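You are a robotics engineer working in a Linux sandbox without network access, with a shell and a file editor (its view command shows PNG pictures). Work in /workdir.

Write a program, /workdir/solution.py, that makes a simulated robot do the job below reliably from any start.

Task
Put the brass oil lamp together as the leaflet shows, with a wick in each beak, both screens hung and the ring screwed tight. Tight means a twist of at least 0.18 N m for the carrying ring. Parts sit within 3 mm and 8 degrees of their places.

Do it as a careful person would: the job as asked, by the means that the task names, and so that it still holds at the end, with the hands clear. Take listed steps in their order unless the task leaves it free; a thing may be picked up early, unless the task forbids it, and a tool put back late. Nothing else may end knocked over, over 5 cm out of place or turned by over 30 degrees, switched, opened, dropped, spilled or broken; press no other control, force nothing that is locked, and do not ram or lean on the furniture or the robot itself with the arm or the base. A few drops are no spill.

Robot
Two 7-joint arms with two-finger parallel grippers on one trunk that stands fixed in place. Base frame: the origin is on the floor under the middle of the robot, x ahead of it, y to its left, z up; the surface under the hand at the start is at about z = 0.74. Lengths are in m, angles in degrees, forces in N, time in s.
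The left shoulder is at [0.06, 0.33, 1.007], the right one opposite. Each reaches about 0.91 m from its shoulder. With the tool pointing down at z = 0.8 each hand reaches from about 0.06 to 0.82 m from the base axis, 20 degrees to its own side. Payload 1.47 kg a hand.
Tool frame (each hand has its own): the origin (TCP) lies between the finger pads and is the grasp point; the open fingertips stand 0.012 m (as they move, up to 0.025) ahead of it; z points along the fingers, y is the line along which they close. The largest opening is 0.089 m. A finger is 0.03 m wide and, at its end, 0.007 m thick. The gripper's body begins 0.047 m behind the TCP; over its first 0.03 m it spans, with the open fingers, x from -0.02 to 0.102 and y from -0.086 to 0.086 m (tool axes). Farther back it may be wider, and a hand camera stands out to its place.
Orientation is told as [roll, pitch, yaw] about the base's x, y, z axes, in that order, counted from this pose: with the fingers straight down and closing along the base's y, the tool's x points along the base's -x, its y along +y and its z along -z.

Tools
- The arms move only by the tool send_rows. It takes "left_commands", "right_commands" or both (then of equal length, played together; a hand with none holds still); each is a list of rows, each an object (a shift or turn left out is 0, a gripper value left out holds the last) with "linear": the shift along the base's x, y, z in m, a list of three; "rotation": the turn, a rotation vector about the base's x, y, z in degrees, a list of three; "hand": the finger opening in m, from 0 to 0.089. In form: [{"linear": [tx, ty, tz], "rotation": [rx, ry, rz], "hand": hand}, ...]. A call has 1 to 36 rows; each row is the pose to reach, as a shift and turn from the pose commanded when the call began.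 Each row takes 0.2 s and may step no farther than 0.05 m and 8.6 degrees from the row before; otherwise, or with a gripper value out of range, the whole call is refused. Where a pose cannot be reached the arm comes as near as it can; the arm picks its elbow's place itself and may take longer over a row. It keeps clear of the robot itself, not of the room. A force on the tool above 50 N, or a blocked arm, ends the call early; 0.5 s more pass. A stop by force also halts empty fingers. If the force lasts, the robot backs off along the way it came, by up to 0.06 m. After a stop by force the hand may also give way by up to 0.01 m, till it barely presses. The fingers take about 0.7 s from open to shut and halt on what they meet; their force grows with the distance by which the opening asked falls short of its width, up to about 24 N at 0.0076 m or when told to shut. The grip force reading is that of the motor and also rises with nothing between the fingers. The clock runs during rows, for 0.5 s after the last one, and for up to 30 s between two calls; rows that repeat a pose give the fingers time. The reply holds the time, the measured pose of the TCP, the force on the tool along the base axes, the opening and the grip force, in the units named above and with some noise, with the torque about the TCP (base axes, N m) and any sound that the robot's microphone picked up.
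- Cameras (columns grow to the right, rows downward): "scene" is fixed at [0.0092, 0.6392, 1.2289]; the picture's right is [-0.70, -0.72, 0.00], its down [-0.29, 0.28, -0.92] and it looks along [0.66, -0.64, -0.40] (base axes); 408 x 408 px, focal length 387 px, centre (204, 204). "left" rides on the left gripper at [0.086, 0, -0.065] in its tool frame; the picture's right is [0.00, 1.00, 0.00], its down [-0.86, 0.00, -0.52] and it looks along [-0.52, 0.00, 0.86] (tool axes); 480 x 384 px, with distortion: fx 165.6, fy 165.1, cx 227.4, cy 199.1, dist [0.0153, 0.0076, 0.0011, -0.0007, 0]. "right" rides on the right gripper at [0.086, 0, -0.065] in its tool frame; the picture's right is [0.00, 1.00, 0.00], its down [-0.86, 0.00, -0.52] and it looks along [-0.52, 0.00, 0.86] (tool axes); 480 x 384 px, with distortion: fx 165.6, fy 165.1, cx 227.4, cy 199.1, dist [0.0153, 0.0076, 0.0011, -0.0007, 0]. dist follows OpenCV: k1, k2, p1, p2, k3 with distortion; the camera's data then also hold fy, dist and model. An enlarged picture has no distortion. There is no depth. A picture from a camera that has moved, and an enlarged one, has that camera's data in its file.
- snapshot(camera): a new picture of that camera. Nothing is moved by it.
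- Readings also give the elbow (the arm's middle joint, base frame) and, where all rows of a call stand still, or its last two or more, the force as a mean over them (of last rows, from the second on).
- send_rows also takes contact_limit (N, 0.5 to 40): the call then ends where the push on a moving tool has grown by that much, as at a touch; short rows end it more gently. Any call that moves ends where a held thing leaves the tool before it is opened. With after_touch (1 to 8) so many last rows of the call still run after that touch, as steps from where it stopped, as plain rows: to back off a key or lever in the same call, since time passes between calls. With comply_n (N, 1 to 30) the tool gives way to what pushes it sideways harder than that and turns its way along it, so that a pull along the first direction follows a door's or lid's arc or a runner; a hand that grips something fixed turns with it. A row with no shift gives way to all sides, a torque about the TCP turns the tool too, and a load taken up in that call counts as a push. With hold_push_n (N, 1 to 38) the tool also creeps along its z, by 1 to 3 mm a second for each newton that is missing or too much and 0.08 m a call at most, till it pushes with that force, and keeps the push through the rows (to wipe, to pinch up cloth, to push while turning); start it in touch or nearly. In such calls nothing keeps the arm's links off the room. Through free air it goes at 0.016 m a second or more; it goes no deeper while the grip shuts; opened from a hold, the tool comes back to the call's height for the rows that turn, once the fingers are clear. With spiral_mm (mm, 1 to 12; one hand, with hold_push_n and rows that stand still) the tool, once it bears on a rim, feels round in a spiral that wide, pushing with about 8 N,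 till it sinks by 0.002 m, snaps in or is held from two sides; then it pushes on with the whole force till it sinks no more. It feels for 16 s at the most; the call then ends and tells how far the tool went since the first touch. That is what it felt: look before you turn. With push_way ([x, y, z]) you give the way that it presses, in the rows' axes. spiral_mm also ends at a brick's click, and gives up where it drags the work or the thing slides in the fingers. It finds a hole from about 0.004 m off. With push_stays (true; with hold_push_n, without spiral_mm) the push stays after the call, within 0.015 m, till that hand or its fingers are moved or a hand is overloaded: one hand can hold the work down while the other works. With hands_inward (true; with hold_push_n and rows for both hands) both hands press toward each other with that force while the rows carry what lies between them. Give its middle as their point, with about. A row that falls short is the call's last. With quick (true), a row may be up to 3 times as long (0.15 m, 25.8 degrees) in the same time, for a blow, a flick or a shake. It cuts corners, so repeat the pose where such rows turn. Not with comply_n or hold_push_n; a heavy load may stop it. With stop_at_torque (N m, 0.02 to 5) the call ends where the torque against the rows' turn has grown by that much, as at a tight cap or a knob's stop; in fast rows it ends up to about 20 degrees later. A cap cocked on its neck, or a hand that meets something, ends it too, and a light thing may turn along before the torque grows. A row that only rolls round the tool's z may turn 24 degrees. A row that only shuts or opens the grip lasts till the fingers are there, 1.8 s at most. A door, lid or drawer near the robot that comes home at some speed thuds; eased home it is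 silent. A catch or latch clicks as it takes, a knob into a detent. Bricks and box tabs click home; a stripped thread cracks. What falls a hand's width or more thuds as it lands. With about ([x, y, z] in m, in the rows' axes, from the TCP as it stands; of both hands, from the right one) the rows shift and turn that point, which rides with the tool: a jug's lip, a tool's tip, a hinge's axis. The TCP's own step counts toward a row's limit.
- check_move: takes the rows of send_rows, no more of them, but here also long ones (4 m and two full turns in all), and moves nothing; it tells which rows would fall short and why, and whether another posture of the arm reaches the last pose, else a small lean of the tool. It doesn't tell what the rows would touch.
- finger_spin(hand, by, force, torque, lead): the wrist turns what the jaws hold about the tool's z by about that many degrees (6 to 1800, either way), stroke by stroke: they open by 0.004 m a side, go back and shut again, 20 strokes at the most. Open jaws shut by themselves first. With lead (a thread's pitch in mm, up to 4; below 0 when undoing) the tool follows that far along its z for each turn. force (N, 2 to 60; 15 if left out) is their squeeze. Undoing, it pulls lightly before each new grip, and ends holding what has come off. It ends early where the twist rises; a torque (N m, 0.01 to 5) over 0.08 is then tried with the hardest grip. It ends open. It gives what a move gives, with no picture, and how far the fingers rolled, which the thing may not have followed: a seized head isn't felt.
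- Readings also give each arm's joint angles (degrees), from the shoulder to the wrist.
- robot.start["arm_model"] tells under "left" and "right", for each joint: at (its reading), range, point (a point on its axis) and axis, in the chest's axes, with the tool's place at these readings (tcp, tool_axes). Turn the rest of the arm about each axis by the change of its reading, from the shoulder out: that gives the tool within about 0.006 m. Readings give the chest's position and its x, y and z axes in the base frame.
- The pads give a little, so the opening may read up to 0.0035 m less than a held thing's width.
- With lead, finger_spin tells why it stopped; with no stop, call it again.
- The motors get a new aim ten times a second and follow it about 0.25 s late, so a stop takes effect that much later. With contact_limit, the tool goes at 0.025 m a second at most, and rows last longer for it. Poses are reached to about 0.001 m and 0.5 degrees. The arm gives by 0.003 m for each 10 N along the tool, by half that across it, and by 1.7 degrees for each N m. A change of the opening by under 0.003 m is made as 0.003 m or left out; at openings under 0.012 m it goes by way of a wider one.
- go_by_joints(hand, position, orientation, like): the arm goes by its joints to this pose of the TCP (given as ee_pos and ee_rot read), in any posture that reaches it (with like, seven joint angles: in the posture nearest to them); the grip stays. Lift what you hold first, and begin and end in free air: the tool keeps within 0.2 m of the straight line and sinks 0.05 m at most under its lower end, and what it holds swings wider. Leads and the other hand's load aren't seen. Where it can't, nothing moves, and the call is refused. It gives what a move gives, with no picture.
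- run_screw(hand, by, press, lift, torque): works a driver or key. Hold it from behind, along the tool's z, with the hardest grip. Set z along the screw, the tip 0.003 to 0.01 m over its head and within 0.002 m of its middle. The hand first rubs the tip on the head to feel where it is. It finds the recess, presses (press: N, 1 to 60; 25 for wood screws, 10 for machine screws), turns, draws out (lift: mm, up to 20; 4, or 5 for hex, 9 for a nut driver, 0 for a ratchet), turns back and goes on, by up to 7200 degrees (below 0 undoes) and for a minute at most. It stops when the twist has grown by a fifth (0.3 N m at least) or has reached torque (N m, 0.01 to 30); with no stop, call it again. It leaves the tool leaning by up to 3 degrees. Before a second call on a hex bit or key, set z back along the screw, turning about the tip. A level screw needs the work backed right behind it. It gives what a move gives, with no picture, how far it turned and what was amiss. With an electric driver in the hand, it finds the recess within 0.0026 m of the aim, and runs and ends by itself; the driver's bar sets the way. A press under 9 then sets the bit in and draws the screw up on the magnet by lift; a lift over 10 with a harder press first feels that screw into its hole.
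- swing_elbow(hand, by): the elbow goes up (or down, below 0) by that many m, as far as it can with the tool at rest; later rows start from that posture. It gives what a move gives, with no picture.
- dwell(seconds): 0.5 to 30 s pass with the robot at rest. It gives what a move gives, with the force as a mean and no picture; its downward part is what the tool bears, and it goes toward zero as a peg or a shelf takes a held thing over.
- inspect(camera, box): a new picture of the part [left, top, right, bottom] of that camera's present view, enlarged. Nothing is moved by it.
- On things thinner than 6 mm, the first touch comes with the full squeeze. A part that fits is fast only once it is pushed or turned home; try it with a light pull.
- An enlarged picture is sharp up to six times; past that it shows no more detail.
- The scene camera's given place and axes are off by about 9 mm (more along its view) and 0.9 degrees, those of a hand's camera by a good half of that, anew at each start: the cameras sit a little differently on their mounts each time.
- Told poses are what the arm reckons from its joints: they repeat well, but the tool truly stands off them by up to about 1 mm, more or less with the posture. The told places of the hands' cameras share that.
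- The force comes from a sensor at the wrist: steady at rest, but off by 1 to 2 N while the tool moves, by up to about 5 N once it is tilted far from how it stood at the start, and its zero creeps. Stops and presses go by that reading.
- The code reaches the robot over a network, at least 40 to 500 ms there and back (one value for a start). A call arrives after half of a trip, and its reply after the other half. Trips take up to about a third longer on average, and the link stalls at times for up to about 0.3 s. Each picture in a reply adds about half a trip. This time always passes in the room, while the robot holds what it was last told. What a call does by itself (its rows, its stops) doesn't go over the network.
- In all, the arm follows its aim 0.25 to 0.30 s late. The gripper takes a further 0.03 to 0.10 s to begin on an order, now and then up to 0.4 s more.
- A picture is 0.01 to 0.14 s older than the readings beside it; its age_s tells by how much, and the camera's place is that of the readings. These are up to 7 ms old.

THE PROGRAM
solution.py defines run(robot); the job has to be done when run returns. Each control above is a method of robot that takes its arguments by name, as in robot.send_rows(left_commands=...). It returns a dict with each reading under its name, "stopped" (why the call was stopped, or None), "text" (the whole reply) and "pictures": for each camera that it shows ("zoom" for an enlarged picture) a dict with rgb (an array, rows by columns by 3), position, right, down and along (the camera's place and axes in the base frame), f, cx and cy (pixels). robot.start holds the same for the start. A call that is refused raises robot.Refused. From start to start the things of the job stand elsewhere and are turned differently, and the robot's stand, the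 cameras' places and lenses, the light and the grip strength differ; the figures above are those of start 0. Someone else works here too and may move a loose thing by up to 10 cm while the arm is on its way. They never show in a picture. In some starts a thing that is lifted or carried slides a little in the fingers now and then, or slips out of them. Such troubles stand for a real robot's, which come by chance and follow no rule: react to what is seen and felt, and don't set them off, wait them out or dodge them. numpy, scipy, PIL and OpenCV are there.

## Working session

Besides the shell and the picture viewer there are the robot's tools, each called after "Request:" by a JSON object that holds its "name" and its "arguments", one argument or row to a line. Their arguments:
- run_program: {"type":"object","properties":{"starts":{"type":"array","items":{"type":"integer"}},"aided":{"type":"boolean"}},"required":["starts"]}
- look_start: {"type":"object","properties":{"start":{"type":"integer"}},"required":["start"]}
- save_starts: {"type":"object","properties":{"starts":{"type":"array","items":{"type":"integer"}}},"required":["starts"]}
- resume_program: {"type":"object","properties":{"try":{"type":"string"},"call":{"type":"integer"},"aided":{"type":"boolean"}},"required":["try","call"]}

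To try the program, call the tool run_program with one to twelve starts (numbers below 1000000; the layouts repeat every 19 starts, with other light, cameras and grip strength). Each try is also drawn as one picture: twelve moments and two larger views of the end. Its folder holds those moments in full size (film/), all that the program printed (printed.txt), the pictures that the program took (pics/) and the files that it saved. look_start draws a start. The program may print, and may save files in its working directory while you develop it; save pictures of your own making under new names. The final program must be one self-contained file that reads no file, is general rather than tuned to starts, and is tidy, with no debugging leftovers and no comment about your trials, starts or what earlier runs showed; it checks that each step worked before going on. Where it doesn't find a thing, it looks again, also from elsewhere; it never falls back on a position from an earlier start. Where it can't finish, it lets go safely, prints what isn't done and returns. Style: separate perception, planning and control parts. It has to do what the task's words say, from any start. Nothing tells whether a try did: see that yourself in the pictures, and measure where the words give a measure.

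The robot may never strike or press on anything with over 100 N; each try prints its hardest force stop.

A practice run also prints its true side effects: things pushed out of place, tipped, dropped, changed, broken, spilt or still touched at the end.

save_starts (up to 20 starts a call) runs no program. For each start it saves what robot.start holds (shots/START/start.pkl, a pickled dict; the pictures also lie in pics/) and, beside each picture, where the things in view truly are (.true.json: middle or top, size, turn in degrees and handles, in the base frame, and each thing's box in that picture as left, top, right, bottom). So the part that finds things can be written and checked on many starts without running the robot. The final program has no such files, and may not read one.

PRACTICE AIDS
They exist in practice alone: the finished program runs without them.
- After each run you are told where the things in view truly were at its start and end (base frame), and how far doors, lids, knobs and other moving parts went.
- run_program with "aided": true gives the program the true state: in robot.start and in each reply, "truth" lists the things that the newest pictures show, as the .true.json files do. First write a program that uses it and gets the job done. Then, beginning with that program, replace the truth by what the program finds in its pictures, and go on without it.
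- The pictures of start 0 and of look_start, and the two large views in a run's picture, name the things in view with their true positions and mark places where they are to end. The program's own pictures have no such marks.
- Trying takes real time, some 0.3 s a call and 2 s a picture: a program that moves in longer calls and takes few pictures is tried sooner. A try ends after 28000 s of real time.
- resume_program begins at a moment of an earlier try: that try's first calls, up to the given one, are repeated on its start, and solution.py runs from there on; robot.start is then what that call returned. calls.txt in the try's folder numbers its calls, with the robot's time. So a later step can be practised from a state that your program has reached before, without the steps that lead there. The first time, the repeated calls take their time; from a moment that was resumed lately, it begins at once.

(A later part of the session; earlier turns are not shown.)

View /workdir/v/a.png

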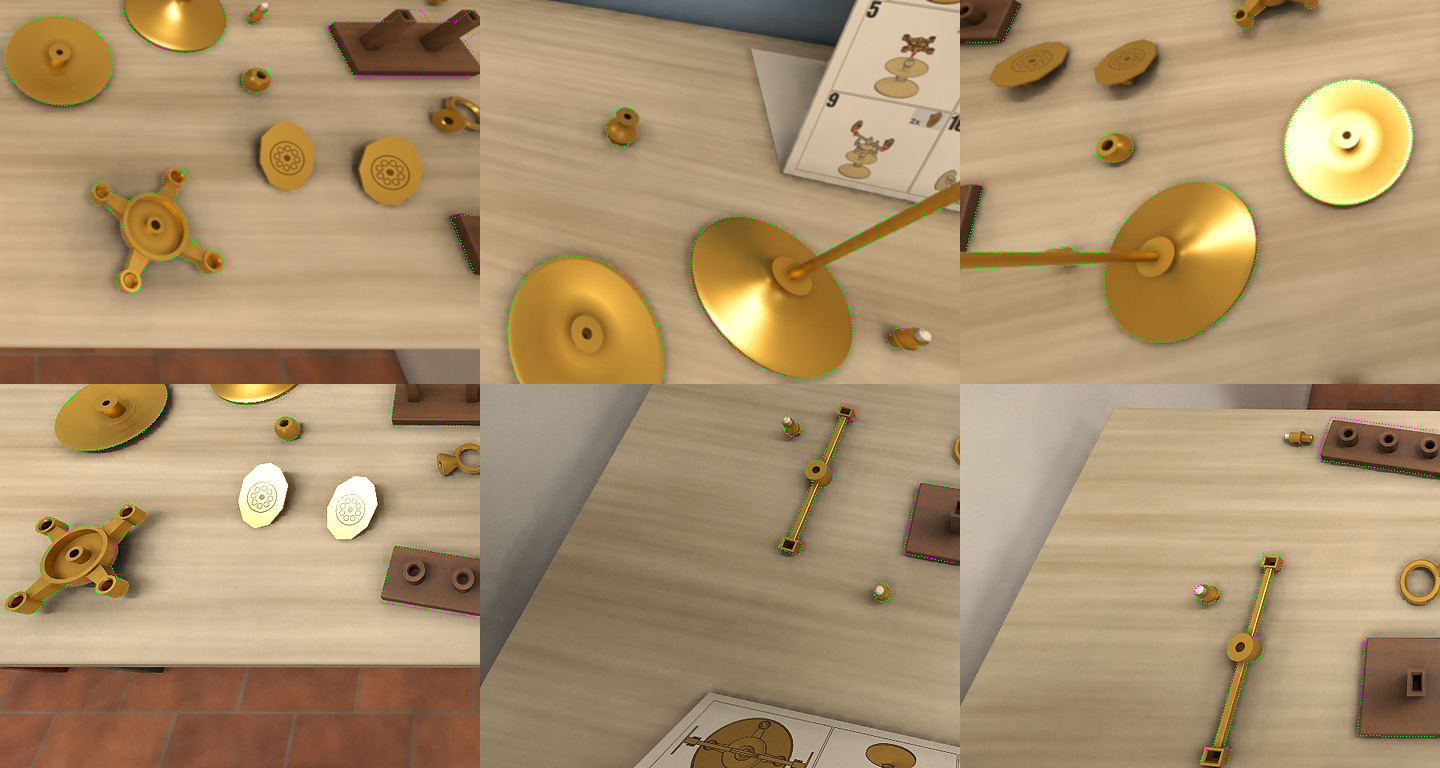

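```bash
cd /workdir && ls -la . src dev runs && wc -l src/* dev/*
```

```text
.:
total 72
drwxr-xr-x  9 agent agent  4096 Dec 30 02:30 .
drwxr-xr-x 22 root  root   4096 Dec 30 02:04 ..
drwxr-xr-x  2 agent agent  4096 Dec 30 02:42 dev
-rw-r--r--  1 agent agent   521 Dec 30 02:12 mont.py
drwxr-xr-x  2 agent agent  4096 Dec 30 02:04 pics
drwxr-xr-x 14 agent agent  4096 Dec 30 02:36 runs
drwxr-xr-x 21 agent agent  4096 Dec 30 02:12 shots
-rw-r--r--  1 agent agent   448 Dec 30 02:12 show.py
-rw-r--r--  1 agent agent 21902 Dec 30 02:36 solution.py
drwxr-xr-x  2 agent agent  4096 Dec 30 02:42 src
drwxr-xr-x  3 agent agent  4096 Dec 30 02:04 start0
drwxr-xr-x  2 agent agent  4096 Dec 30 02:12 v

dev:
total 44
drwxr-xr-x 2 agent agent 4096 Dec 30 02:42 .
drwxr-xr-x 9 agent agent 4096 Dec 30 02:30 ..
-rw-r--r-- 1 agent agent 2623 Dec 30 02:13 base.py
-rw-r--r-- 1 agent agent 1159 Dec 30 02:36 e1.py
-rw-r--r-- 1 agent agent  748 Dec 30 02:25 kin0.py
-rw-r--r-- 1 agent agent 1767 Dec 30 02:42 lib.py
-rw-r--r-- 1 agent agent 3046 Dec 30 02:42 models.txt
-rw-r--r-- 1 agent agent 1121 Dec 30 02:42 t1.py
-rw-r--r-- 1 agent agent  291 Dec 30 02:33 truth.py
-rw-r--r-- 1 agent agent 4881 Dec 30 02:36 xbot.py

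runs:
total 56
drwxr-xr-x 14 agent agent 4096 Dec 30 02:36 .
drwxr-xr-x  9 agent agent 4096 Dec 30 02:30 ..
drwxr-xr-x  4 agent agent 4096 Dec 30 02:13 002_start0
drwxr-xr-x  4 agent agent 4096 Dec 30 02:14 003_start5
drwxr-xr-x  4 agent agent 4096 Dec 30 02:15 004_start5
drwxr-xr-x  4 agent agent 4096 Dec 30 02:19 005_start5
drwxr-xr-x  4 agent agent 4096 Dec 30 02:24 006_start1
drwxr-xr-x  4 agent agent 4096 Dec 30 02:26 007_start9
drwxr-xr-x  4 agent agent 4096 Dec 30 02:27 008_start9
drwxr-xr-x  4 agent agent 4096 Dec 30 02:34 009_start13
drwxr-xr-x  4 agent agent 4096 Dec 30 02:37 010_start0
drwxr-xr-x  4 agent agent 4096 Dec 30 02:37 010_start4
drwxr-xr-x  4 agent agent 4096 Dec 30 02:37 010_start5
drwxr-xr-x  4 agent agent 4096 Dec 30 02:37 010_start6

src:
total 48
drwxr-xr-x 2 agent agent  4096 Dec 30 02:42 .
drwxr-xr-x 9 agent agent  4096 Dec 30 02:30 ..
-rw-r--r-- 1 agent agent  2993 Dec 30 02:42 a_geometry.py
-rw-r--r-- 1 agent agent  3196 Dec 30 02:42 b_shapes.py
-rw-r--r-- 1 agent agent 13153 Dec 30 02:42 c_vision.py
-rw-r--r-- 1 agent agent 12853 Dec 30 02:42 d_kinematics.py
   99 src/a_geometry.py
   69 src/b_shapes.py
  273 src/c_vision.py
  243 src/d_kinematics.py
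   51 dev/base.py
   22 dev/e1.py
   14 dev/kin0.py
   31 dev/lib.py
   30 dev/models.txt
   14 dev/t1.py
    6 dev/truth.py
   74 dev/xbot.py
  926 total
```

```bash
cd /workdir && cat src/a_geometry.py src/b_shapes.py dev/models.txt
```

```text
"""Puts the brass oil lamp together in the order of its leaflet.

Lengths are in metres and angles in radians unless a name says otherwise; poses are 4x4 matrices.
"""
import itertools
from dataclasses import dataclass, field, replace
from functools import cached_property

import cv2
import numpy as np
from scipy.sparse.csgraph import shortest_path
from scipy.spatial import ConvexHull, cKDTree
from scipy.spatial.transform import Rotation

# ======================================================================================
# Geometry
# ======================================================================================

MM = 0.001
DEG = np.pi / 180
X, Y, Z = np.eye(3)


def pose(position=(0, 0, 0), turn=None):
    """A pose from a position and a rotation matrix."""
    result = np.eye(4)
    result[:3, 3] = position
    if turn is not None:
        result[:3, :3] = turn
    return result


def spin(axis, angle):
    """A turn about an axis through the origin."""
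    return pose(turn=Rotation.from_rotvec(np.asarray(axis, float) * angle).as_matrix())


def twist(step, about=(0, 0, 0)):
    """The motion that turns by the vector step[3:] about a point and then shifts by step[:3]."""
    return pose(np.add(about, step[:3])) @ spin(step[3:], 1) @ pose(np.negative(about))


def inverse(frame):
    return pose(-frame[:3, :3].T @ frame[:3, 3], frame[:3, :3].T)


def carry(frame, points):
    """Points of a frame, expressed in the frame's parent."""
    return np.asarray(points) @ frame[:3, :3].T + frame[:3, 3]


def turn_between(a, b):
    """The rotation vector that takes the axes of pose a to those of pose b (also for stacks)."""
    return Rotation.from_matrix(b[..., :3, :3] @ np.swapaxes(a[..., :3, :3], -1, -2)).as_rotvec()


def blend(a, b, share):
    """The pose that lies a share of the straight way from a to b."""
    return twist(share * np.r_[b[:3, 3] - a[:3, 3], turn_between(a, b)], a[:3, 3]) @ a


def straight_way(a, b, stride, angle):
    """Poses from a (left out) to b, no farther apart than the stride and the angle."""
    count = max(norm(b[:3, 3] - a[:3, 3]) / stride, norm(turn_between(a, b)) / angle, 1)
    count = int(np.ceil(count - 1e-6))
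    return [blend(a, b, (i + 1) / count) for i in range(count)]


def norm(vectors):
    return np.linalg.norm(vectors, axis=-1)


def unit(vectors):
    return vectors / np.maximum(np.linalg.norm(vectors, axis=-1, keepdims=True), 1e-12)


def wrap(angle, period=2 * np.pi):
    return (angle + period / 2) % period - period / 2


def heading(vector):
    return np.arctan2(vector[1], vector[0])


def raised(frame, height):
    return pose(height * Z) @ frame


TOOL_DOWN = spin(Y, np.pi)


def tool_pose(position, degrees):
    """The tool's pose from the robot's readings."""
    return pose(position, Rotation.from_euler("xyz", degrees, degrees=True).as_matrix()) @ TOOL_DOWN


def tool_angles(frame):
    return Rotation.from_matrix((frame @ TOOL_DOWN)[:3, :3]).as_euler("xyz", degrees=True)


# ======================================================================================
# The things on the table, as unions of convex pieces (sizes in mm)
# ======================================================================================

BRASS, WOOD, PAPER, COTTON, BOARD = "brass", "wood", "paper", "cotton", "board"
CORNERS = np.array(list(itertools.product((-1, 1), repeat=3)))


def circle(radius, sides):
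    angles = np.arange(sides) * 2 * np.pi / sides
    return radius * np.c_[np.cos(angles), np.sin(angles)]


def lathe(*profile, sides=24, at=(0, 0, 0)):
    """A convex turned piece, from the (radius, height) points of its profile."""
    return MM * (np.vstack([np.c_[circle(r, sides), np.full(sides, z)] for r, z in profile]) + at)


def block(xs, ys, zs):
    return MM * np.array(list(itertools.product(xs, ys, zs)), float)


def around(pieces, count):
    """The pieces, repeated evenly about the z axis."""
    return [carry(spin(Z, 2 * np.pi * i / count), piece) for i in range(count) for piece in pieces]


def hoop(height, section, sides=18):
    """An upright ring of straight pieces, from the (radius, y) points of its section."""
    ends = [[(r * c, y, height + r * s) for r, y in section] for c, s in circle(1, sides)]
    return [MM * np.array(ends[i - 1] + ends[i]) for i in range(sides)]


class Shape:
    """Convex pieces of one colour, and pieces of other colours that only hide them or stand in the way."""

    def __init__(self, colour, pieces, others=(), marks=(), grain=2.5 * MM):
        self.colour, self.pieces, self.others, self.marks, self.grain = colour, list(pieces), list(others), marks, grain
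        self.vertices = np.vstack(self.pieces + self.others)
        self.ends = np.cumsum([0] + [len(piece) for piece in self.pieces + self.others])
        self.middle = (self.vertices.min(axis=0) + self.vertices.max(axis=0)) / 2
        self.radius = norm(self.vertices - self.middle).max()

    @cached_property
    def cloud(self):
        """Small spheres (x, y, z, radius) spread over the surface."""
        points = []
        for piece in self.pieces + self.others:
            for a, b, c in piece[ConvexHull(piece, qhull_options="QJ").simplices]:
                count = int(max(norm(a - b), norm(b - c), norm(c - a)) / self.grain * 1.3) + 1
                i, j = np.triu_indices(count + 1)
                points.append(a + np.outer(i, b - c) / count + np.outer(j, c - a) / count)
        points = np.vstack(points)
        keep = np.unique(np.round(points / self.grain), axis=0, return_index=True)[1]
        return np.c_[points[keep], np.full(len(keep), self.grain / 4)]

    @cached_property
    def boxes(self):
        """The pieces' bounding boxes: their poses and half sizes."""
        spans = np.array([(piece.min(axis=0), piece.max(axis=0)) for piece in self.pieces])
        return np.array([pose(span.mean(axis=0)) for span in spans]), (spans[:, 1] - spans[:, 0]) / 2


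def joined(members):
    """One shape from (shape, pose) pairs."""
    return Shape(BRASS, [carry(at, piece) for shape, at in members for piece in shape.pieces],
                 [carry(at, piece) for shape, at in members for piece in shape.others])

FOOT = Shape(BRASS, [
    lathe((p(62), 0), (p(62), p(4)), (p(36), p(14)), sides=48), lathe((p(36), 14), (p(20), p(22))), lathe((p(20), 22), (p(11), p(30))),
    lathe((p(11), 30), (p(9.5), 34)), lathe((p(9.5), 34), (p(13), p(40)))]
    + [lathe((p(3.5,'rod'), z), (p(3.5,'rod'), z + 31), sides=16) for z in range(40, 195, 31)]
    + [lathe((p(3,'th'), 195), (p(3,'th'), p(207.5)), (p(1.5), p(209)), sides=16)])
BALUSTER = Shape(BRASS, [
    lathe((p(12.5), 0), (p(12.5), p(2)), (p(9.5,'b1'), p(6,'b2'))), lathe((p(9.5,'b1'), p(6,'b2')), (p(15.5), p(11)), (p(17), p(15)), (p(15.5), p(19)), (p(8,'b3'), p(30,'b4'))),
    lathe((p(8,'b3'), p(30,'b4')), (p(9,'b5'), 34)), lathe((p(9,'b5'), 34), (p(12.5), p(38)))])
DISH = Shape(BRASS, [
    lathe((20, 0), (p(40), 3), (p(60), p(9)), sides=48), lathe((p(9,'d1'), 4), (p(9,'d1'), 18)), lathe((p(9,'d1'), p(18)), (p(11), p(20)))])
BEAD = Shape(BRASS, [lathe((p(9.5), 0), (p(12.3), 4), (p(13.4), 8), (p(13.4), 12), (p(12.3), 16), (p(9.5), p(20)))])
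FONT = Shape(BRASS, [
    lathe((p(13), 0), (p(13), 6)), lathe((p(13), p(4)), (p(20), 10), (p(24), 16), (p(26), 22), (p(26), p(30)), sides=32)]
    + around([np.vstack([block([24], (-p(8,'f1'), p(8,'f1')), (p(13), p(26))), block([44], (-p(4,'f2'), p(4,'f2')), (p(15), p(26)))]),
              lathe((p(8,'f3'), p(14)), (p(8,'f3'), p(30)), at=(p(50), 0, 0))], 4))
WICK = Shape(BRASS, [
    lathe((p(4,'w1'), 0), (p(4,'w1'), 10), sides=16), lathe((p(7.5,'w2'), p(10)), (p(7.5,'w2'), p(12)), sides=16), lathe((p(6,'w3'), 12), (p(6,'w3'), p(26)), sides=16)],
    [lathe((3.5, 26), (3.5, 32), (2, 34), sides=12)])
COVER = Shape(BRASS, [
    lathe((p(27), 0), (p(27), p(3)), (p(22), 8), (p(16), 12), (p(9), 15), sides=32), lathe((p(9,'c1'), 14), (p(9,'c1'), 23)), lathe((p(9,'c1'), p(23)), (p(10.5), p(26)))])
ARM = Shape(BRASS, [lathe((p(10.5,'a1'), 0), (p(10.5,'a1'), p(22)))] + around([
    block((9, 70), (-p(2.5,'a2'), p(2.5,'a2')), (p(6), p(15))), block((p(69.5), p(79.5)), (-p(7,'a3'), p(7,'a3')), (p(3), p(18)))], 2))
RING = Shape(BRASS, [lathe((p(12), 0), (p(12), p(6)), (p(6), p(18)))] + hoop(
    p(37.5), [(p(22), 0), (p(20,'r1'), p(3.5,'r2')), (p(16,'r3'), p(3.5,'r2')), (p(14), 0), (p(16,'r3'), -p(3.5,'r2')), (p(20,'r1'), -p(3.5,'r2'))]))
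SCREEN = Shape(BRASS, [
    MM * np.array([(x, y * p(25,'s1'), z * p(34,'s2')) for z, y in circle(1, 10) for x in (p(-2,'s3'), 0)]),
    block((p(-19), -2), (-p(4.5,'s4'), p(4.5,'s4')), (p(8), p(14))), block((p(-18), p(-13)), (-p(4,'s5'), p(4,'s5')), (p(-5), 8))])
STAND = Shape(WOOD, [block((-95, 95), (-25, 25), (0, p(14)))] + [lathe((p(10,'t1'), 12), (p(10,'t1'), p(26,'t2')), sides=12, at=(x, 0, 0)) for x in (-67.5, -22.5, 22.5, 67.5)], grain=4 * MM)
REST = Shape(WOOD, [block((-70, 70), (-35, 35), (0, p(12)))] + around([block((p(28), p(42)), (-p(8,'u1'), p(8,'u1')), (12, p(64)))], 2), grain=3 * MM)
LEAFLET = Shape(PAPER, [carry(pose((0, 0, p(2) * MM)) @ spin(X, -p(27,'l1') * DEG), block((x, x + 70), (0, 3), (z, z + 74))) for x in range(-210, 210, 70) for z in range(0, 290, 74)], grain=12 * MM)
```

```bash
cd /workdir && cat src/c_vision.py src/d_kinematics.py
```

```text
# ======================================================================================
# Perception: pictures, outlines and pose fitting
# ======================================================================================

FREE = np.array([1, 1, 1, 3, 3, 3.0])
UPRIGHT = np.array([1, 1, 0.05 * MM, 0.03 * DEG, 0.03 * DEG, 3])
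MOUNT_PLAY = np.array([6 * MM] * 3 + [0.8 * DEG] * 3)


@dataclass(eq=False)
class Thing:
    """A shape at a pose. `give` says how far a fit may take it from `anchor`: three shifts, three turns."""
    name: str
    shape: Shape
    frame: np.ndarray
    give: np.ndarray = field(default_factory=FREE.copy)
    anchor: np.ndarray = None
    support: float = 0.0
    seen: int = 0

    @property
    def middle(self):
        return carry(self.frame, self.shape.middle)

    @property
    def cloud(self):
        return np.c_[carry(self.frame, self.shape.cloud[:, :3]), self.shape.cloud[:, 3]]


class Camera:
    """A hand's camera: where the robot says it rides, what fits add to that, and the table's colour in it."""

    def __init__(self, picture, tool):
        self.told = inverse(tool) @ picture_pose(picture)
        self.lens = picture["f"], picture["cx"], picture["cy"]
        self.size = picture["rgb"].shape[1::-1]
        self.correction = np.eye(4)
        self.table_colour = np.ones(3)

    @property
    def mount(self):
        return self.told @ self.correction


def picture_pose(picture):
    axes = np.array([picture["right"], picture["down"], picture["along"]], float).T
    return pose(picture["position"], Rotation.from_matrix(axes).as_matrix())


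def ramp(values, low, high):
    return np.clip((values - low) / (high - low), 0, 1)


class View:
    """An enlarged picture from a hand's camera. `load` is a shape that rides with the hand, and its grip."""

    def __init__(self, picture, camera, opening):
        self.rgb, self.camera, self.opening = picture["rgb"], camera, opening
        self.told = picture_pose(picture)
        self.f, self.centre = picture["f"], np.array([picture["cx"], picture["cy"]]) - 0.5
        self.size = np.array(self.rgb.shape[1::-1])
        self.load = None

    @property
    def frame(self):
        return self.told @ self.camera.correction

    @property
    def tool(self):
        return self.told @ inverse(self.camera.told)

    def project(self, points):
        """Pixels and depths of points."""
        local = carry(inverse(self.frame), points)
        return self.f * local[..., :2] / np.maximum(local[..., 2:], 1e-3) + self.centre, local[..., 2]

    def holds(self, pixels, margin=0):
        return np.all((pixels >= margin) & (pixels <= self.size - 1 - margin), axis=-1)

    @cached_property
    def colours(self):
        """For each material: how much each pixel looks like it (0 to 1), and a channel that steps at its edges."""
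        rgb = cv2.GaussianBlur(self.rgb.astype(np.float32), (0, 0), 0.7)
        red, green, blue = cv2.split(rgb / self.camera.table_colour.astype(np.float32))
        yellow, ruddy = (green - blue) / (green + 0.12), (red - green) / (green + 0.12)
        glint = ramp(rgb[..., 0], 240, 252) * ramp(rgb[..., 1], 215, 245) * ramp(yellow, -0.1, -0.03)
        wood = ramp(ruddy - 0.55 * yellow, 0.05, 0.13) * ramp(yellow, -0.08, -0.02)
        brass = np.maximum(ramp(yellow, 0.14, 0.34) * (1 - wood), glint)
        paper = ramp(-yellow, 0.03, 0.09) * ramp(green, 0.25, 0.4)
        board = ramp(-abs(yellow - 0.02), -0.11, -0.06) * ramp(-abs(ruddy), -0.08, -0.04) * ramp(green, 0.3, 0.45)
        return {BRASS: (brass, np.maximum(green - blue + 0.35 * (green - red), 0.45 * glint)), WOOD: (wood, wood),
                PAPER: (paper, paper), BOARD: (board, board), COTTON: (None, green)}

    def hulls(self, shape, frame):
        """The pixels of a shape's vertices, and for each piece in view the vertices on its outline."""
        pixels, depths = self.project(carry(frame, shape.vertices))
        low, high = np.minimum.reduceat(pixels, shape.ends[:-1]), np.maximum.reduceat(pixels, shape.ends[:-1])
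        shown = np.all((high > 0) & (low < self.size), axis=1) & (np.minimum.reduceat(depths, shape.ends[:-1]) > 0.02)
        flat = pixels.astype(np.float32)
        return pixels, {i: shape.ends[i] + cv2.convexHull(flat[shape.ends[i]:shape.ends[i + 1]], returnPoints=False)[:, 0]
                        for i in np.flatnonzero(shown)}

    def may_show(self, thing):
        pixel, depth = self.project(thing.middle)
        reach = thing.shape.radius
        return depth > -reach and (depth < 2 * reach or self.holds(pixel, -2 * self.f * reach / depth))

    def cover(self, things):
        """The mask of the pixels that the things cover."""
        mask = np.zeros(self.size[::-1], np.uint8)
        for thing in things:
            if self.may_show(thing):
                paint(mask, *self.hulls(thing.shape, thing.frame))
        return mask

    def hidden(self, points, things=()):
        """Which points the hand or one of the wooden things hides."""
        poses, halves = hand_boxes(self.opening)
        sets = [(self.tool @ poses[:-2], halves[:-2] + MM)]
        sets += [(thing.frame @ thing.shape.boxes[0], thing.shape.boxes[1] - MM) for thing in things]
        poses, halves = (np.concatenate(column) for column in zip(*sets))
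        eye = self.frame[:3, 3]
        origins = np.einsum("bi,bij->bj", eye - poses[:, :3, 3], poses[:, :3, :3])
        rates = 1 / (np.einsum("ni,bij->nbj", points - eye, poses[:, :3, :3]) + 1e-12)
        near, far = (-halves - origins) * rates, (halves - origins) * rates
        enter, leave = np.minimum(near, far).max(axis=2), np.maximum(near, far).min(axis=2)
        return np.any((enter < leave) & (enter < 1) & (enter > 0), axis=1)


def paint(mask, pixels, hulls):
    for hull in hulls.values():
        cv2.fillConvexPoly(mask, np.round(np.clip(pixels[hull], -2e4, 2e4) * 8).astype(np.int32), 1, shift=3)


def lookup(image, pixels, interpolation=cv2.INTER_LINEAR):
    pixels = np.asarray(pixels, np.float32)
    grid = pixels.reshape(len(pixels), -1, 2)
    return cv2.remap(image, grid, None, interpolation, borderMode=cv2.BORDER_REPLICATE).reshape(pixels.shape[:-1])


@dataclass
class Edges:
    """Points of an outline: where they are, their pixels and outward directions, and what the picture says."""
    points: np.ndarray
    pixels: np.ndarray
    normals: np.ndarray
    between: np.ndarray
    offsets: np.ndarray = None
    weights: np.ndarray = None


def trace(thing, view, clutter, wooden, spacing=4.0):
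    """The points of a thing's outline that should show against another colour, or None."""
    if not view.may_show(thing):
        return None
    pixels, hulls = view.hulls(thing.shape, thing.frame)
    own = [hull for i, hull in hulls.items() if i < len(thing.shape.pieces)]
    if not own:
        return None
    a, b = np.concatenate(own), np.concatenate([np.roll(hull, -1) for hull in own])
    lengths = norm(pixels[b] - pixels[a])
    run = np.cumsum(lengths)
    stations = np.arange(spacing / 2, run[-1], spacing)
    k = np.searchsorted(run, stations)
    a, b, share = a[k], b[k], (1 - (run[k] - stations) / lengths[k])[:, None]
    vertices = carry(thing.frame, thing.shape.vertices)
    points = vertices[a] * (1 - share) + vertices[b] * share
    spots, normals = view.project(points)[0], unit(pixels[b] - pixels[a])[:, ::-1] * (1, -1)
    keep = np.flatnonzero(view.holds(spots, 5))
    if len(keep) == 0:
        return None
    mask = clutter.copy()
    paint(mask, pixels, hulls)
    probes = spots[keep, None] + normals[keep, None] * np.array([2.0, 4.0])[:, None]
    keep = keep[~lookup(mask, probes, cv2.INTER_NEAREST).any(axis=1)]
    if len(keep):
        keep = keep[~view.hidden(points[keep], wooden)]
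    if len(keep) < 4:
        return None
    return Edges(points[keep], spots[keep], normals[keep], np.c_[a, b, share][keep])


def seek(edges, view, colour, reach):
    """Finds, along each outline point's normal, where the colour ends. `reach` is in pixels."""
    likeness, channel = view.colours[colour]
    steps = np.arange(-np.ceil(reach) - 3, np.ceil(reach) + 4)
    across = edges.normals[:, ::-1] * (1, -1)
    line = edges.pixels[:, None] + edges.normals[:, None] * steps[:, None]
    likeness = sum(lookup(likeness, line + side * across[:, None]) for side in (-0.7, 0.7)) / 2
    channel = sum(lookup(channel, line + side * across[:, None]) for side in (-0.7, 0.7)) / 2
    contrast = (likeness[:, 1:-5] + likeness[:, 2:-4] - likeness[:, 4:-2] - likeness[:, 5:-1]) / 2
    best = np.argmax(contrast * (1 - 0.5 * (steps[3:-3] / (reach + 1)) ** 2), axis=1)
    rows = np.arange(len(best))
    window = best[:, None] + np.arange(6)
    slopes = np.maximum(-np.diff(channel, axis=1), 0)[rows[:, None], window] ** 2 + 1e-9
    edges.offsets = (slopes * (steps[window] + 0.5)).sum(axis=1) / slopes.sum(axis=1)
    edges.weights = ramp(contrast[rows, best], 0.15, 0.5)
    return edges


def leverage(edges, view):
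    """Pixels along the normal that each outline point moves for each metre along x, y and z."""
    frame = view.frame
    local = carry(inverse(frame), edges.points)
    rates = np.c_[edges.normals, -np.sum(edges.normals * local[:, :2], axis=1) / local[:, 2]]
    return (view.f * rates / local[:, 2:]) @ frame[:3, :3].T


def surroundings(thing, view, scene):
    """The mask of what is not to be mistaken for the thing in a view, and the wooden things that may hide it."""
    others = [other for other in scene if other is not thing and other.shape.colour != PAPER]
    near = [other for other in others if other.shape.colour == BRASS or thing.shape.colour != BRASS]
    mask = view.cover(near + view_load(view))
    return cv2.dilate(mask, np.ones((3, 3))), [other for other in others if other.shape.colour == WOOD]


def view_load(view):
    return [Thing("load", view.load[0], view.tool @ view.load[1])] if view.load else []


def fit(things, views, scene, reaches=(6, 4, 2, 1.5, 1), cameras=()):
    """Moves the things (and the given cameras) until their outlines meet the edges in the views.

    `reaches` are the search widths in mm, one for each round. Afterwards each thing's `support` is
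    the share of its outline that lies on an edge, and `seen` the number of points that count.
    """
    size = 6 * (len(things) + len(cameras))
    pairs = [(i, view, surroundings(thing, view, scene)) for i, thing in enumerate(things)
             for view in views if view.may_show(thing)]
    for thing in things:
        thing.anchor = thing.frame if thing.anchor is None else thing.anchor
    for reach in (*reaches, None):
        blocks, hits = [], np.zeros((len(things), 2))
        for i, view, around_it in pairs:
            edges = trace(things[i], view, *around_it)
            if edges is None:
                continue
            per_mm = view.f * MM / np.median(view.project(edges.points)[1])
            width = max((reach or 1) * per_mm, 2.5)
            seek(edges, view, things[i].shape.colour, width)
            hits[i] += np.sum(edges.weights * (abs(edges.offsets) < max(1.5, 0.7 * per_mm))), len(edges.weights)
            rates = leverage(edges, view)
            columns, rows = list(range(6 * i, 6 * i + 6)), [rates, np.cross(edges.points - things[i].middle, rates)]
            if view.camera in cameras:
                first = 6 * (len(things) + cameras.index(view.camera))
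                turn, eye = view.frame[:3, :3], view.frame[:3, 3]
                columns += range(first, first + 6)
                rows += [-rates @ turn, -np.cross(edges.points - eye, rates) @ turn]
            blocks.append((columns, np.hstack(rows), edges, width, max(0.8, 0.25 * per_mm)))
        if reach is None:
            break
        pulls = [np.r_[carry(t.anchor, t.shape.middle) - t.middle, turn_between(t.frame, t.anchor)] for t in things]
        pulls += [-np.r_[c.correction[:3, 3], turn_between(np.eye(4), c.correction)] for c in cameras]
        stiffness = np.concatenate([t.give for t in things] + [MOUNT_PLAY] * len(cameras)) ** -2.0
        damping = np.tile([1 / (5 * MM)] * 3 + [1 / (6 * DEG)] * 3, size // 6) ** 2
        step = np.zeros(size)
        for narrowing in (0.7, 0.45, 0.3):
            normal, right = np.diag(stiffness + damping), stiffness * np.concatenate(pulls)
            for columns, rows, edges, width, noise in blocks:
                misses = (edges.offsets - rows @ step[columns]) / max(narrowing * width, noise)
                weighted = rows * (edges.weights / (1 + misses ** 2) ** 2 / (2 * noise) ** 2)[:, None]
                normal[np.ix_(columns, columns)] += weighted.T @ rows
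                right[columns] += weighted.T @ edges.offsets
            step = np.linalg.solve(normal, right)
        step = step.reshape(-1, 6)
        for thing, move in zip(things, step):
            thing.frame = twist(move, thing.middle) @ thing.frame
        for camera, move in zip(cameras, step[len(things):]):
            camera.correction = camera.correction @ twist(move)
    for thing, (good, count) in zip(things, hits):
        thing.support, thing.seen = good / max(count, 1), int(count)


# ======================================================================================
# Planning: the arms' kinematics and the robot's shape
# ======================================================================================


class Chain:
    """Kinematics of one arm. Joint angles come in stacks, one posture a row."""

    def __init__(self, model, chest):
        self.zero = np.radians(model["at"])
        self.low, self.high = np.radians(model["range"]).T
        self.points = carry(chest, model["point"])
        self.axes = unit(np.array(model["axis"], float) @ chest[:3, :3].T)
        tool_axes = Rotation.from_matrix(np.array(model["tool_axes"]).T).as_matrix()
        self.tool = chest @ pose(model["tcp"], tool_axes)
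        self.skews = np.cross(np.eye(3), self.axes[:, None])
        self.shoulder = self.points[0]
        self.sense = np.sign(self.axes[0, 2])

    def forward(self, q):
        """The tool's poses, and the points and directions of the joints' axes."""
        change = (np.atleast_2d(q) - self.zero)[..., None, None]
        turns = np.eye(3) + np.sin(change) * self.skews + (1 - np.cos(change)) * (self.skews @ self.skews)
        count = len(turns)
        points, axes = np.empty((2, count, 7, 3))
        turn, place, previous = np.tile(np.eye(3), (count, 1, 1)), self.points[0], self.points[0]
        for i in range(7):
            place = place + turn @ (self.points[i] - previous)
            points[:, i], axes[:, i], previous = place, turn @ self.axes[i], self.points[i]
            turn = turn @ turns[:, i]
        tools = np.tile(np.eye(4), (count, 1, 1))
        tools[:, :3, :3] = turn @ self.tool[:3, :3]
        tools[:, :3, 3] = place + turn @ (self.tool[:3, 3] - previous)
        return tools, points, axes

    def track(self, q, goals, rounds=3):
        """Least joint motion towards the goals, as the robot follows rows. Also tells which arrived."""
        q = np.array(np.atleast_2d(q), float)
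        for done in range(rounds + 1):
            tools, points, axes = self.forward(q)
            error = np.hstack([goals[:, :3, 3] - tools[:, :3, 3], 0.3 * turn_between(tools, goals)])
            if done == rounds or norm(error).max() < 0.1 * MM:
                break
            rates = np.concatenate([np.cross(axes, tools[:, None, :3, 3] - points), 0.3 * axes], axis=2)
            gram = np.swapaxes(rates, 1, 2) @ rates + 2e-5 * np.eye(6)
            step = (rates @ np.linalg.solve(gram, error[..., None]))[..., 0]
            q += step * np.minimum(1, 0.45 / np.maximum(abs(step).max(axis=1, keepdims=True), 1e-9))
        return q, norm(error) < 0.5 * MM

    def postures(self, goals):
        """Elbow-up postures that reach the goals, with the index of the goal that each reaches."""
        goals = np.asarray(goals)
        swivels = np.radians([(0, 10), (40, 30), (-40, 30), (40, -30), (-40, -30), (75, 45), (-75, 45)])
        index = np.repeat(np.arange(len(goals)), len(swivels))
        goals, (swivel, lean) = goals[index], np.tile(swivels, (len(goals), 1)).T
        wrist = goals[:, :3, 3] - 0.25 * goals[:, :3, 2] - self.shoulder
        q = np.tile(np.radians([0, 0, 0, 100, 0, 70, 0]), (len(goals), 1))
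        q[:, 0] = self.sense * np.arctan2(wrist[:, 1], wrist[:, 0]) + swivel
        q[:, 1], q[:, 2] = lean, -swivel
        for _ in range(2):
            tools, _, axes = self.forward(q)
            q[:, 6] += np.sum(turn_between(tools, goals) * axes[:, 6], axis=1)
        q, arrived = self.track(q, goals, rounds=16)
        q[:, 6] = wrap(q[:, 6])
        keep = arrived & (self.slack(q) > 0)
        return q[keep], index[keep]

    def slack(self, q):
        """How far postures are from the joints' ends, a stretched elbow and a straight or folded wrist."""
        low = np.maximum(self.low + 5 * DEG, np.radians([-180, -100, -180, 36, -135, 6, -180]))
        high = np.minimum(self.high - 5 * DEG, np.radians([180, 100, 180, 169, 135, 168, 180]))
        return np.minimum(q - low, high - q).min(axis=-1)

    def spheres(self, q):
        """Spheres (x, y, z, radius) that cover the arm from its shoulder to its flange."""
        tools, points, axes = self.forward(q)
        shoulder, upper, elbow, wrist, hub = (points[:, i] for i in (0, 2, 3, 4, 6))
        forearm = wrist - 0.17 * axes[:, 4] * np.sign(np.sum(axes[:, 4] * (wrist - elbow), axis=1))[:, None]
        flange = tools[:, :3, 3] - 0.17 * tools[:, :3, 2]
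        spheres = []
        for a, b, radii in ((shoulder, upper, (0.105, 0.095, 0.07, 0.07)), (elbow, forearm, (0.092, 0.088, 0.07)),
                            (forearm, wrist, (0.055, 0.055, 0.06, 0.068)), (wrist, hub, (0.068, 0.052, 0.052)),
                            (hub, flange, (0.052, 0.047, 0.047))):
            for i, radius in enumerate(radii):
                spheres.append(np.c_[a + (b - a) * i / (len(radii) - 1), np.full(len(a), radius)])
        return tools, np.stack(spheres, axis=1)

    def column(self):
        return np.array([[*(self.shoulder - drop * Z), 0.07] for drop in (0.08, 0.14, 0.2, 0.26)])


def fingertip(opening):
    """How far the fingertips stand ahead of the tool's origin."""
    return np.sqrt(0.055 ** 2 - (opening / 2 - 0.009) ** 2) - 0.0302


def hand_boxes(opening):
    """The gripper as boxes in the tool's frame: their poses and half sizes. The pads come first."""
    half, tip = opening / 2 / MM, fingertip(opening) / MM
    finger = [(16, half, half + 7, tip - 41, tip), (9, half + 7, half + 14, tip - 45, tip - 6),
              (14, half + 2, half + 24, tip - 62, tip - 41), (8, half + 18, half + 47, tip - 98, tip - 54),
              (14, 13 + max(half - 11, 0) / 2, half + 14, -50, tip - 50)]
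    spans = [((-x, x), sorted((side * y0, side * y1)), (z0, z1)) for x, y0, y1, z0, z1 in finger for side in (1, -1)]
    spans += [((-23, 23), (-51, 51), (-62, -47)), ((-28, 28), (-51, 51), (-90, -62)),
              ((-36, 36), (-50, 50), (-150, -90)), ((-56, -28), (-17, 17), (-116, -79))]
    spans = np.array(spans) * MM
    poses = [pose(middle) for middle in spans.mean(axis=2)]
    poses += [pose((0.088, 0, -0.079)) @ spin(Y, -31 * DEG), pose((0.056, 0, -0.103)) @ spin(Y, -33 * DEG)]
    halves = np.vstack([np.diff(spans)[..., 0] / 2, (0.015, 0.015, 0.015), (0.028, 0.007, 0.005)])
    return np.array(poses), halves


HAND_SPHERES = np.array([(0, 0, -0.115, 0.065), (0, 0.04, -0.06, 0.05), (0, -0.04, -0.06, 0.05), (0, 0.035, -0.005, 0.035),
                         (0, -0.035, -0.005, 0.035), (0.088, 0, -0.079, 0.028), (0.055, 0, -0.1, 0.025)])


def hand_spheres(tools):
    centres = np.einsum("nij,kj->nki", tools[:, :3, :3], HAND_SPHERES[:, :3]) + tools[:, None, :3, 3]
    return np.concatenate([centres, np.tile(HAND_SPHERES[:, 3:], (len(tools), 1, 1))], axis=2)


class Space:
    """The room as one arm meets it. Gaps are distances to the nearest obstacle, counted up to AMPLE."""

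    AMPLE = 0.03

    def __init__(self, chain, table, things, other_arm):
        self.chain, self.table, self.other_arm = chain, table, other_arm
        self.things = things.astype(np.float32)
        cells = np.unique(np.round(things[:, :3] / 0.025), axis=0, return_index=True)[1]
        self.coarse = np.vstack([things[cells] + (0, 0, 0, 0.012), other_arm])

    def room_gap(self, points):
        walls = np.minimum(points[..., 1] - self.table.right, self.table.back - points[..., 0]) - 0.012
        return np.minimum(points[..., 2] - self.table.top, walls)

    def hand_gap(self, tools, boxes):
        """The gap between the gripper's boxes and the things, the table and the walls, for each tool pose."""
        poses, halves = boxes
        corners = np.concatenate([carry(frame, CORNERS * half) for frame, half in zip(poses, halves)])
        low, high = corners.min(axis=0) - self.AMPLE, corners.max(axis=0) + self.AMPLE
        gaps = self.room_gap(corners @ np.swapaxes(tools[:, :3, :3], 1, 2) + tools[:, None, :3, 3]).min(axis=1)
        gaps = np.minimum(gaps, self.AMPLE)
        turns = np.concatenate(poses[:, :3, :3], axis=1).astype(np.float32)
        shifts = np.einsum("bi,bij->bj", poses[:, :3, 3], poses[:, :3, :3]).astype(np.float32)
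        middles = tools[:, :3, 3]
        near = np.all((self.things[:, :3] > middles.min(axis=0) - 0.2) & (self.things[:, :3] < middles.max(axis=0) + 0.2), axis=1)
        things = self.things[near]
        for i in np.flatnonzero(gaps > -0.005):
            local = (things[:, :3] - middles[i].astype(np.float32)) @ tools[i, :3, :3].astype(np.float32)
            inside = np.all((local > low) & (local < high), axis=1)
            if inside.any():
                beyond = abs((local[inside] @ turns).reshape(-1, len(poses), 3) - shifts) - halves.astype(np.float32)
                reach = np.sqrt((np.maximum(beyond, 0) ** 2).sum(axis=2).min(axis=1))
                gaps[i] = min(gaps[i], (reach - things[inside, 3]).min())
        return gaps

    def arm_gap(self, q):
        """The gap between the arm's links and everything else, the robot included, for each posture."""
        tools, links = self.chain.spheres(q)
        hand = hand_spheres(tools)
        own = np.concatenate([links[:, :4], np.tile(self.chain.column(), (len(links), 1, 1))], axis=1)
        gaps = [(self.room_gap(links[..., :3]) - links[..., 3]).min(axis=1), sphere_gap(links[:, 2:], self.coarse),
                sphere_gap(hand, self.other_arm) - 0.01, sphere_gap(links, self.other_arm) - 0.01,
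                sphere_gap(np.concatenate([hand, links[:, 10:]], axis=1), own) + 0.02,
                sphere_gap(hand[:, 5:], links[:, 5:10]) + 0.01]
        return np.minimum(np.min(gaps, axis=0), self.AMPLE)


def sphere_gap(a, b):
    """The least gap between two sets of spheres, for each set of the stack a."""
    squares = (a[..., :3] ** 2).sum(-1)[..., None] + (b[..., :3] ** 2).sum(-1)[..., None, :]
    distances = np.sqrt(np.maximum(squares - 2 * a[..., :3] @ np.swapaxes(b[..., :3], -1, -2), 0))
    return (distances - a[..., 3:] - b[..., None, :, 3]).min(axis=(1, 2))


def joint_way(a, b, stride=2.5 * DEG):
    """Postures along the straight way in joint space; the outer joints move the hand less."""
    count = int(np.max(abs(b - a) * (1, 1, 0.8, 0.8, 0.5, 0.5, 0.3)) / stride) + 2
    return np.linspace(a, b, count)


def effort(a, b):
    return norm((b - a) * (1, 1, 0.8, 0.8, 0.5, 0.5, 0.35))


def plan_travel(space, start, goal, boxes):
    """Postures that lead from start to goal by straight joint moves through free space, or None."""
    chain = space.chain
    ends = np.array([start, goal])
    tools = chain.forward(ends)[0]
    hand_ends, arm_ends = space.hand_gap(tools, boxes), space.arm_gap(ends)

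    def free(a, b):
        way = joint_way(a, b)
        way_tools = chain.forward(way)[0]
        apart = norm(way_tools[:, None, :3, 3] - tools[:, :3, 3])
        need = np.minimum((hand_ends - 0.002 + 0.25 * apart).min(axis=1), 0.025)
        return (np.all(space.arm_gap(way) > min(arm_ends.min() - 0.004, 0.005))
                and np.all(space.hand_gap(way_tools, boxes) > need))

    if free(start, goal):
        return [goal]
    seeds = np.array([start, goal, (2 * start + goal) / 3, (start + 2 * goal) / 3])
    seed_tools = chain.forward(seeds)[0]
    nodes, random = [start, goal], np.random.default_rng(0)
    for height in (0.12, 0.2, 0.28, 0.36):
        for pull in (0, 0.12):
            lifted = seed_tools.copy()
            lifted[:, 2, 3] = np.maximum(lifted[:, 2, 3], space.table.top + height)
            lifted[:, :3, 3] -= pull * unit((lifted[:, :3, 3] - chain.shoulder) * (1, 1, 0))
            nodes.extend(chain.track(seeds, lifted, rounds=8)[0])
    upright = np.radians([0, -10, 0, 100, 0, 85, 0]) + seeds * (1, 0, 1, 0, 0, 0, 1)
    nodes.extend(upright)
    nodes.extend(upright[random.integers(4, size=40)] + random.normal(size=(40, 7)) * 0.35)
    nodes = np.array(nodes)
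    usable = (chain.slack(nodes) > -3 * DEG) & (space.arm_gap(nodes) > 0.005)
    usable &= space.hand_gap(chain.forward(nodes)[0], boxes) > 0.02
    nodes = np.vstack([ends, nodes[2:][usable[2:]]])
    costs, proven = effort(nodes[:, None], nodes) + 0.25, set()
    for _ in range(150):
        route = cheapest_route(costs)
        if route is None:
            return None
        for leg in zip(route, route[1:]):
            if leg not in proven and not free(*nodes[list(leg)]):
                costs[leg] = costs[leg[::-1]] = np.inf
                break
            proven.add(leg)
        else:
            return list(nodes[route[1:]])
    return None


def cheapest_route(costs):
    """The cheapest sequence of nodes from node 0 to node 1, or None."""
    before = shortest_path(costs, indices=0, return_predecessors=True)[1]
    route = [1]
    while route[0] > 0:
        route.insert(0, int(before[route[0]]))
    return route if route[0] == 0 else None
```

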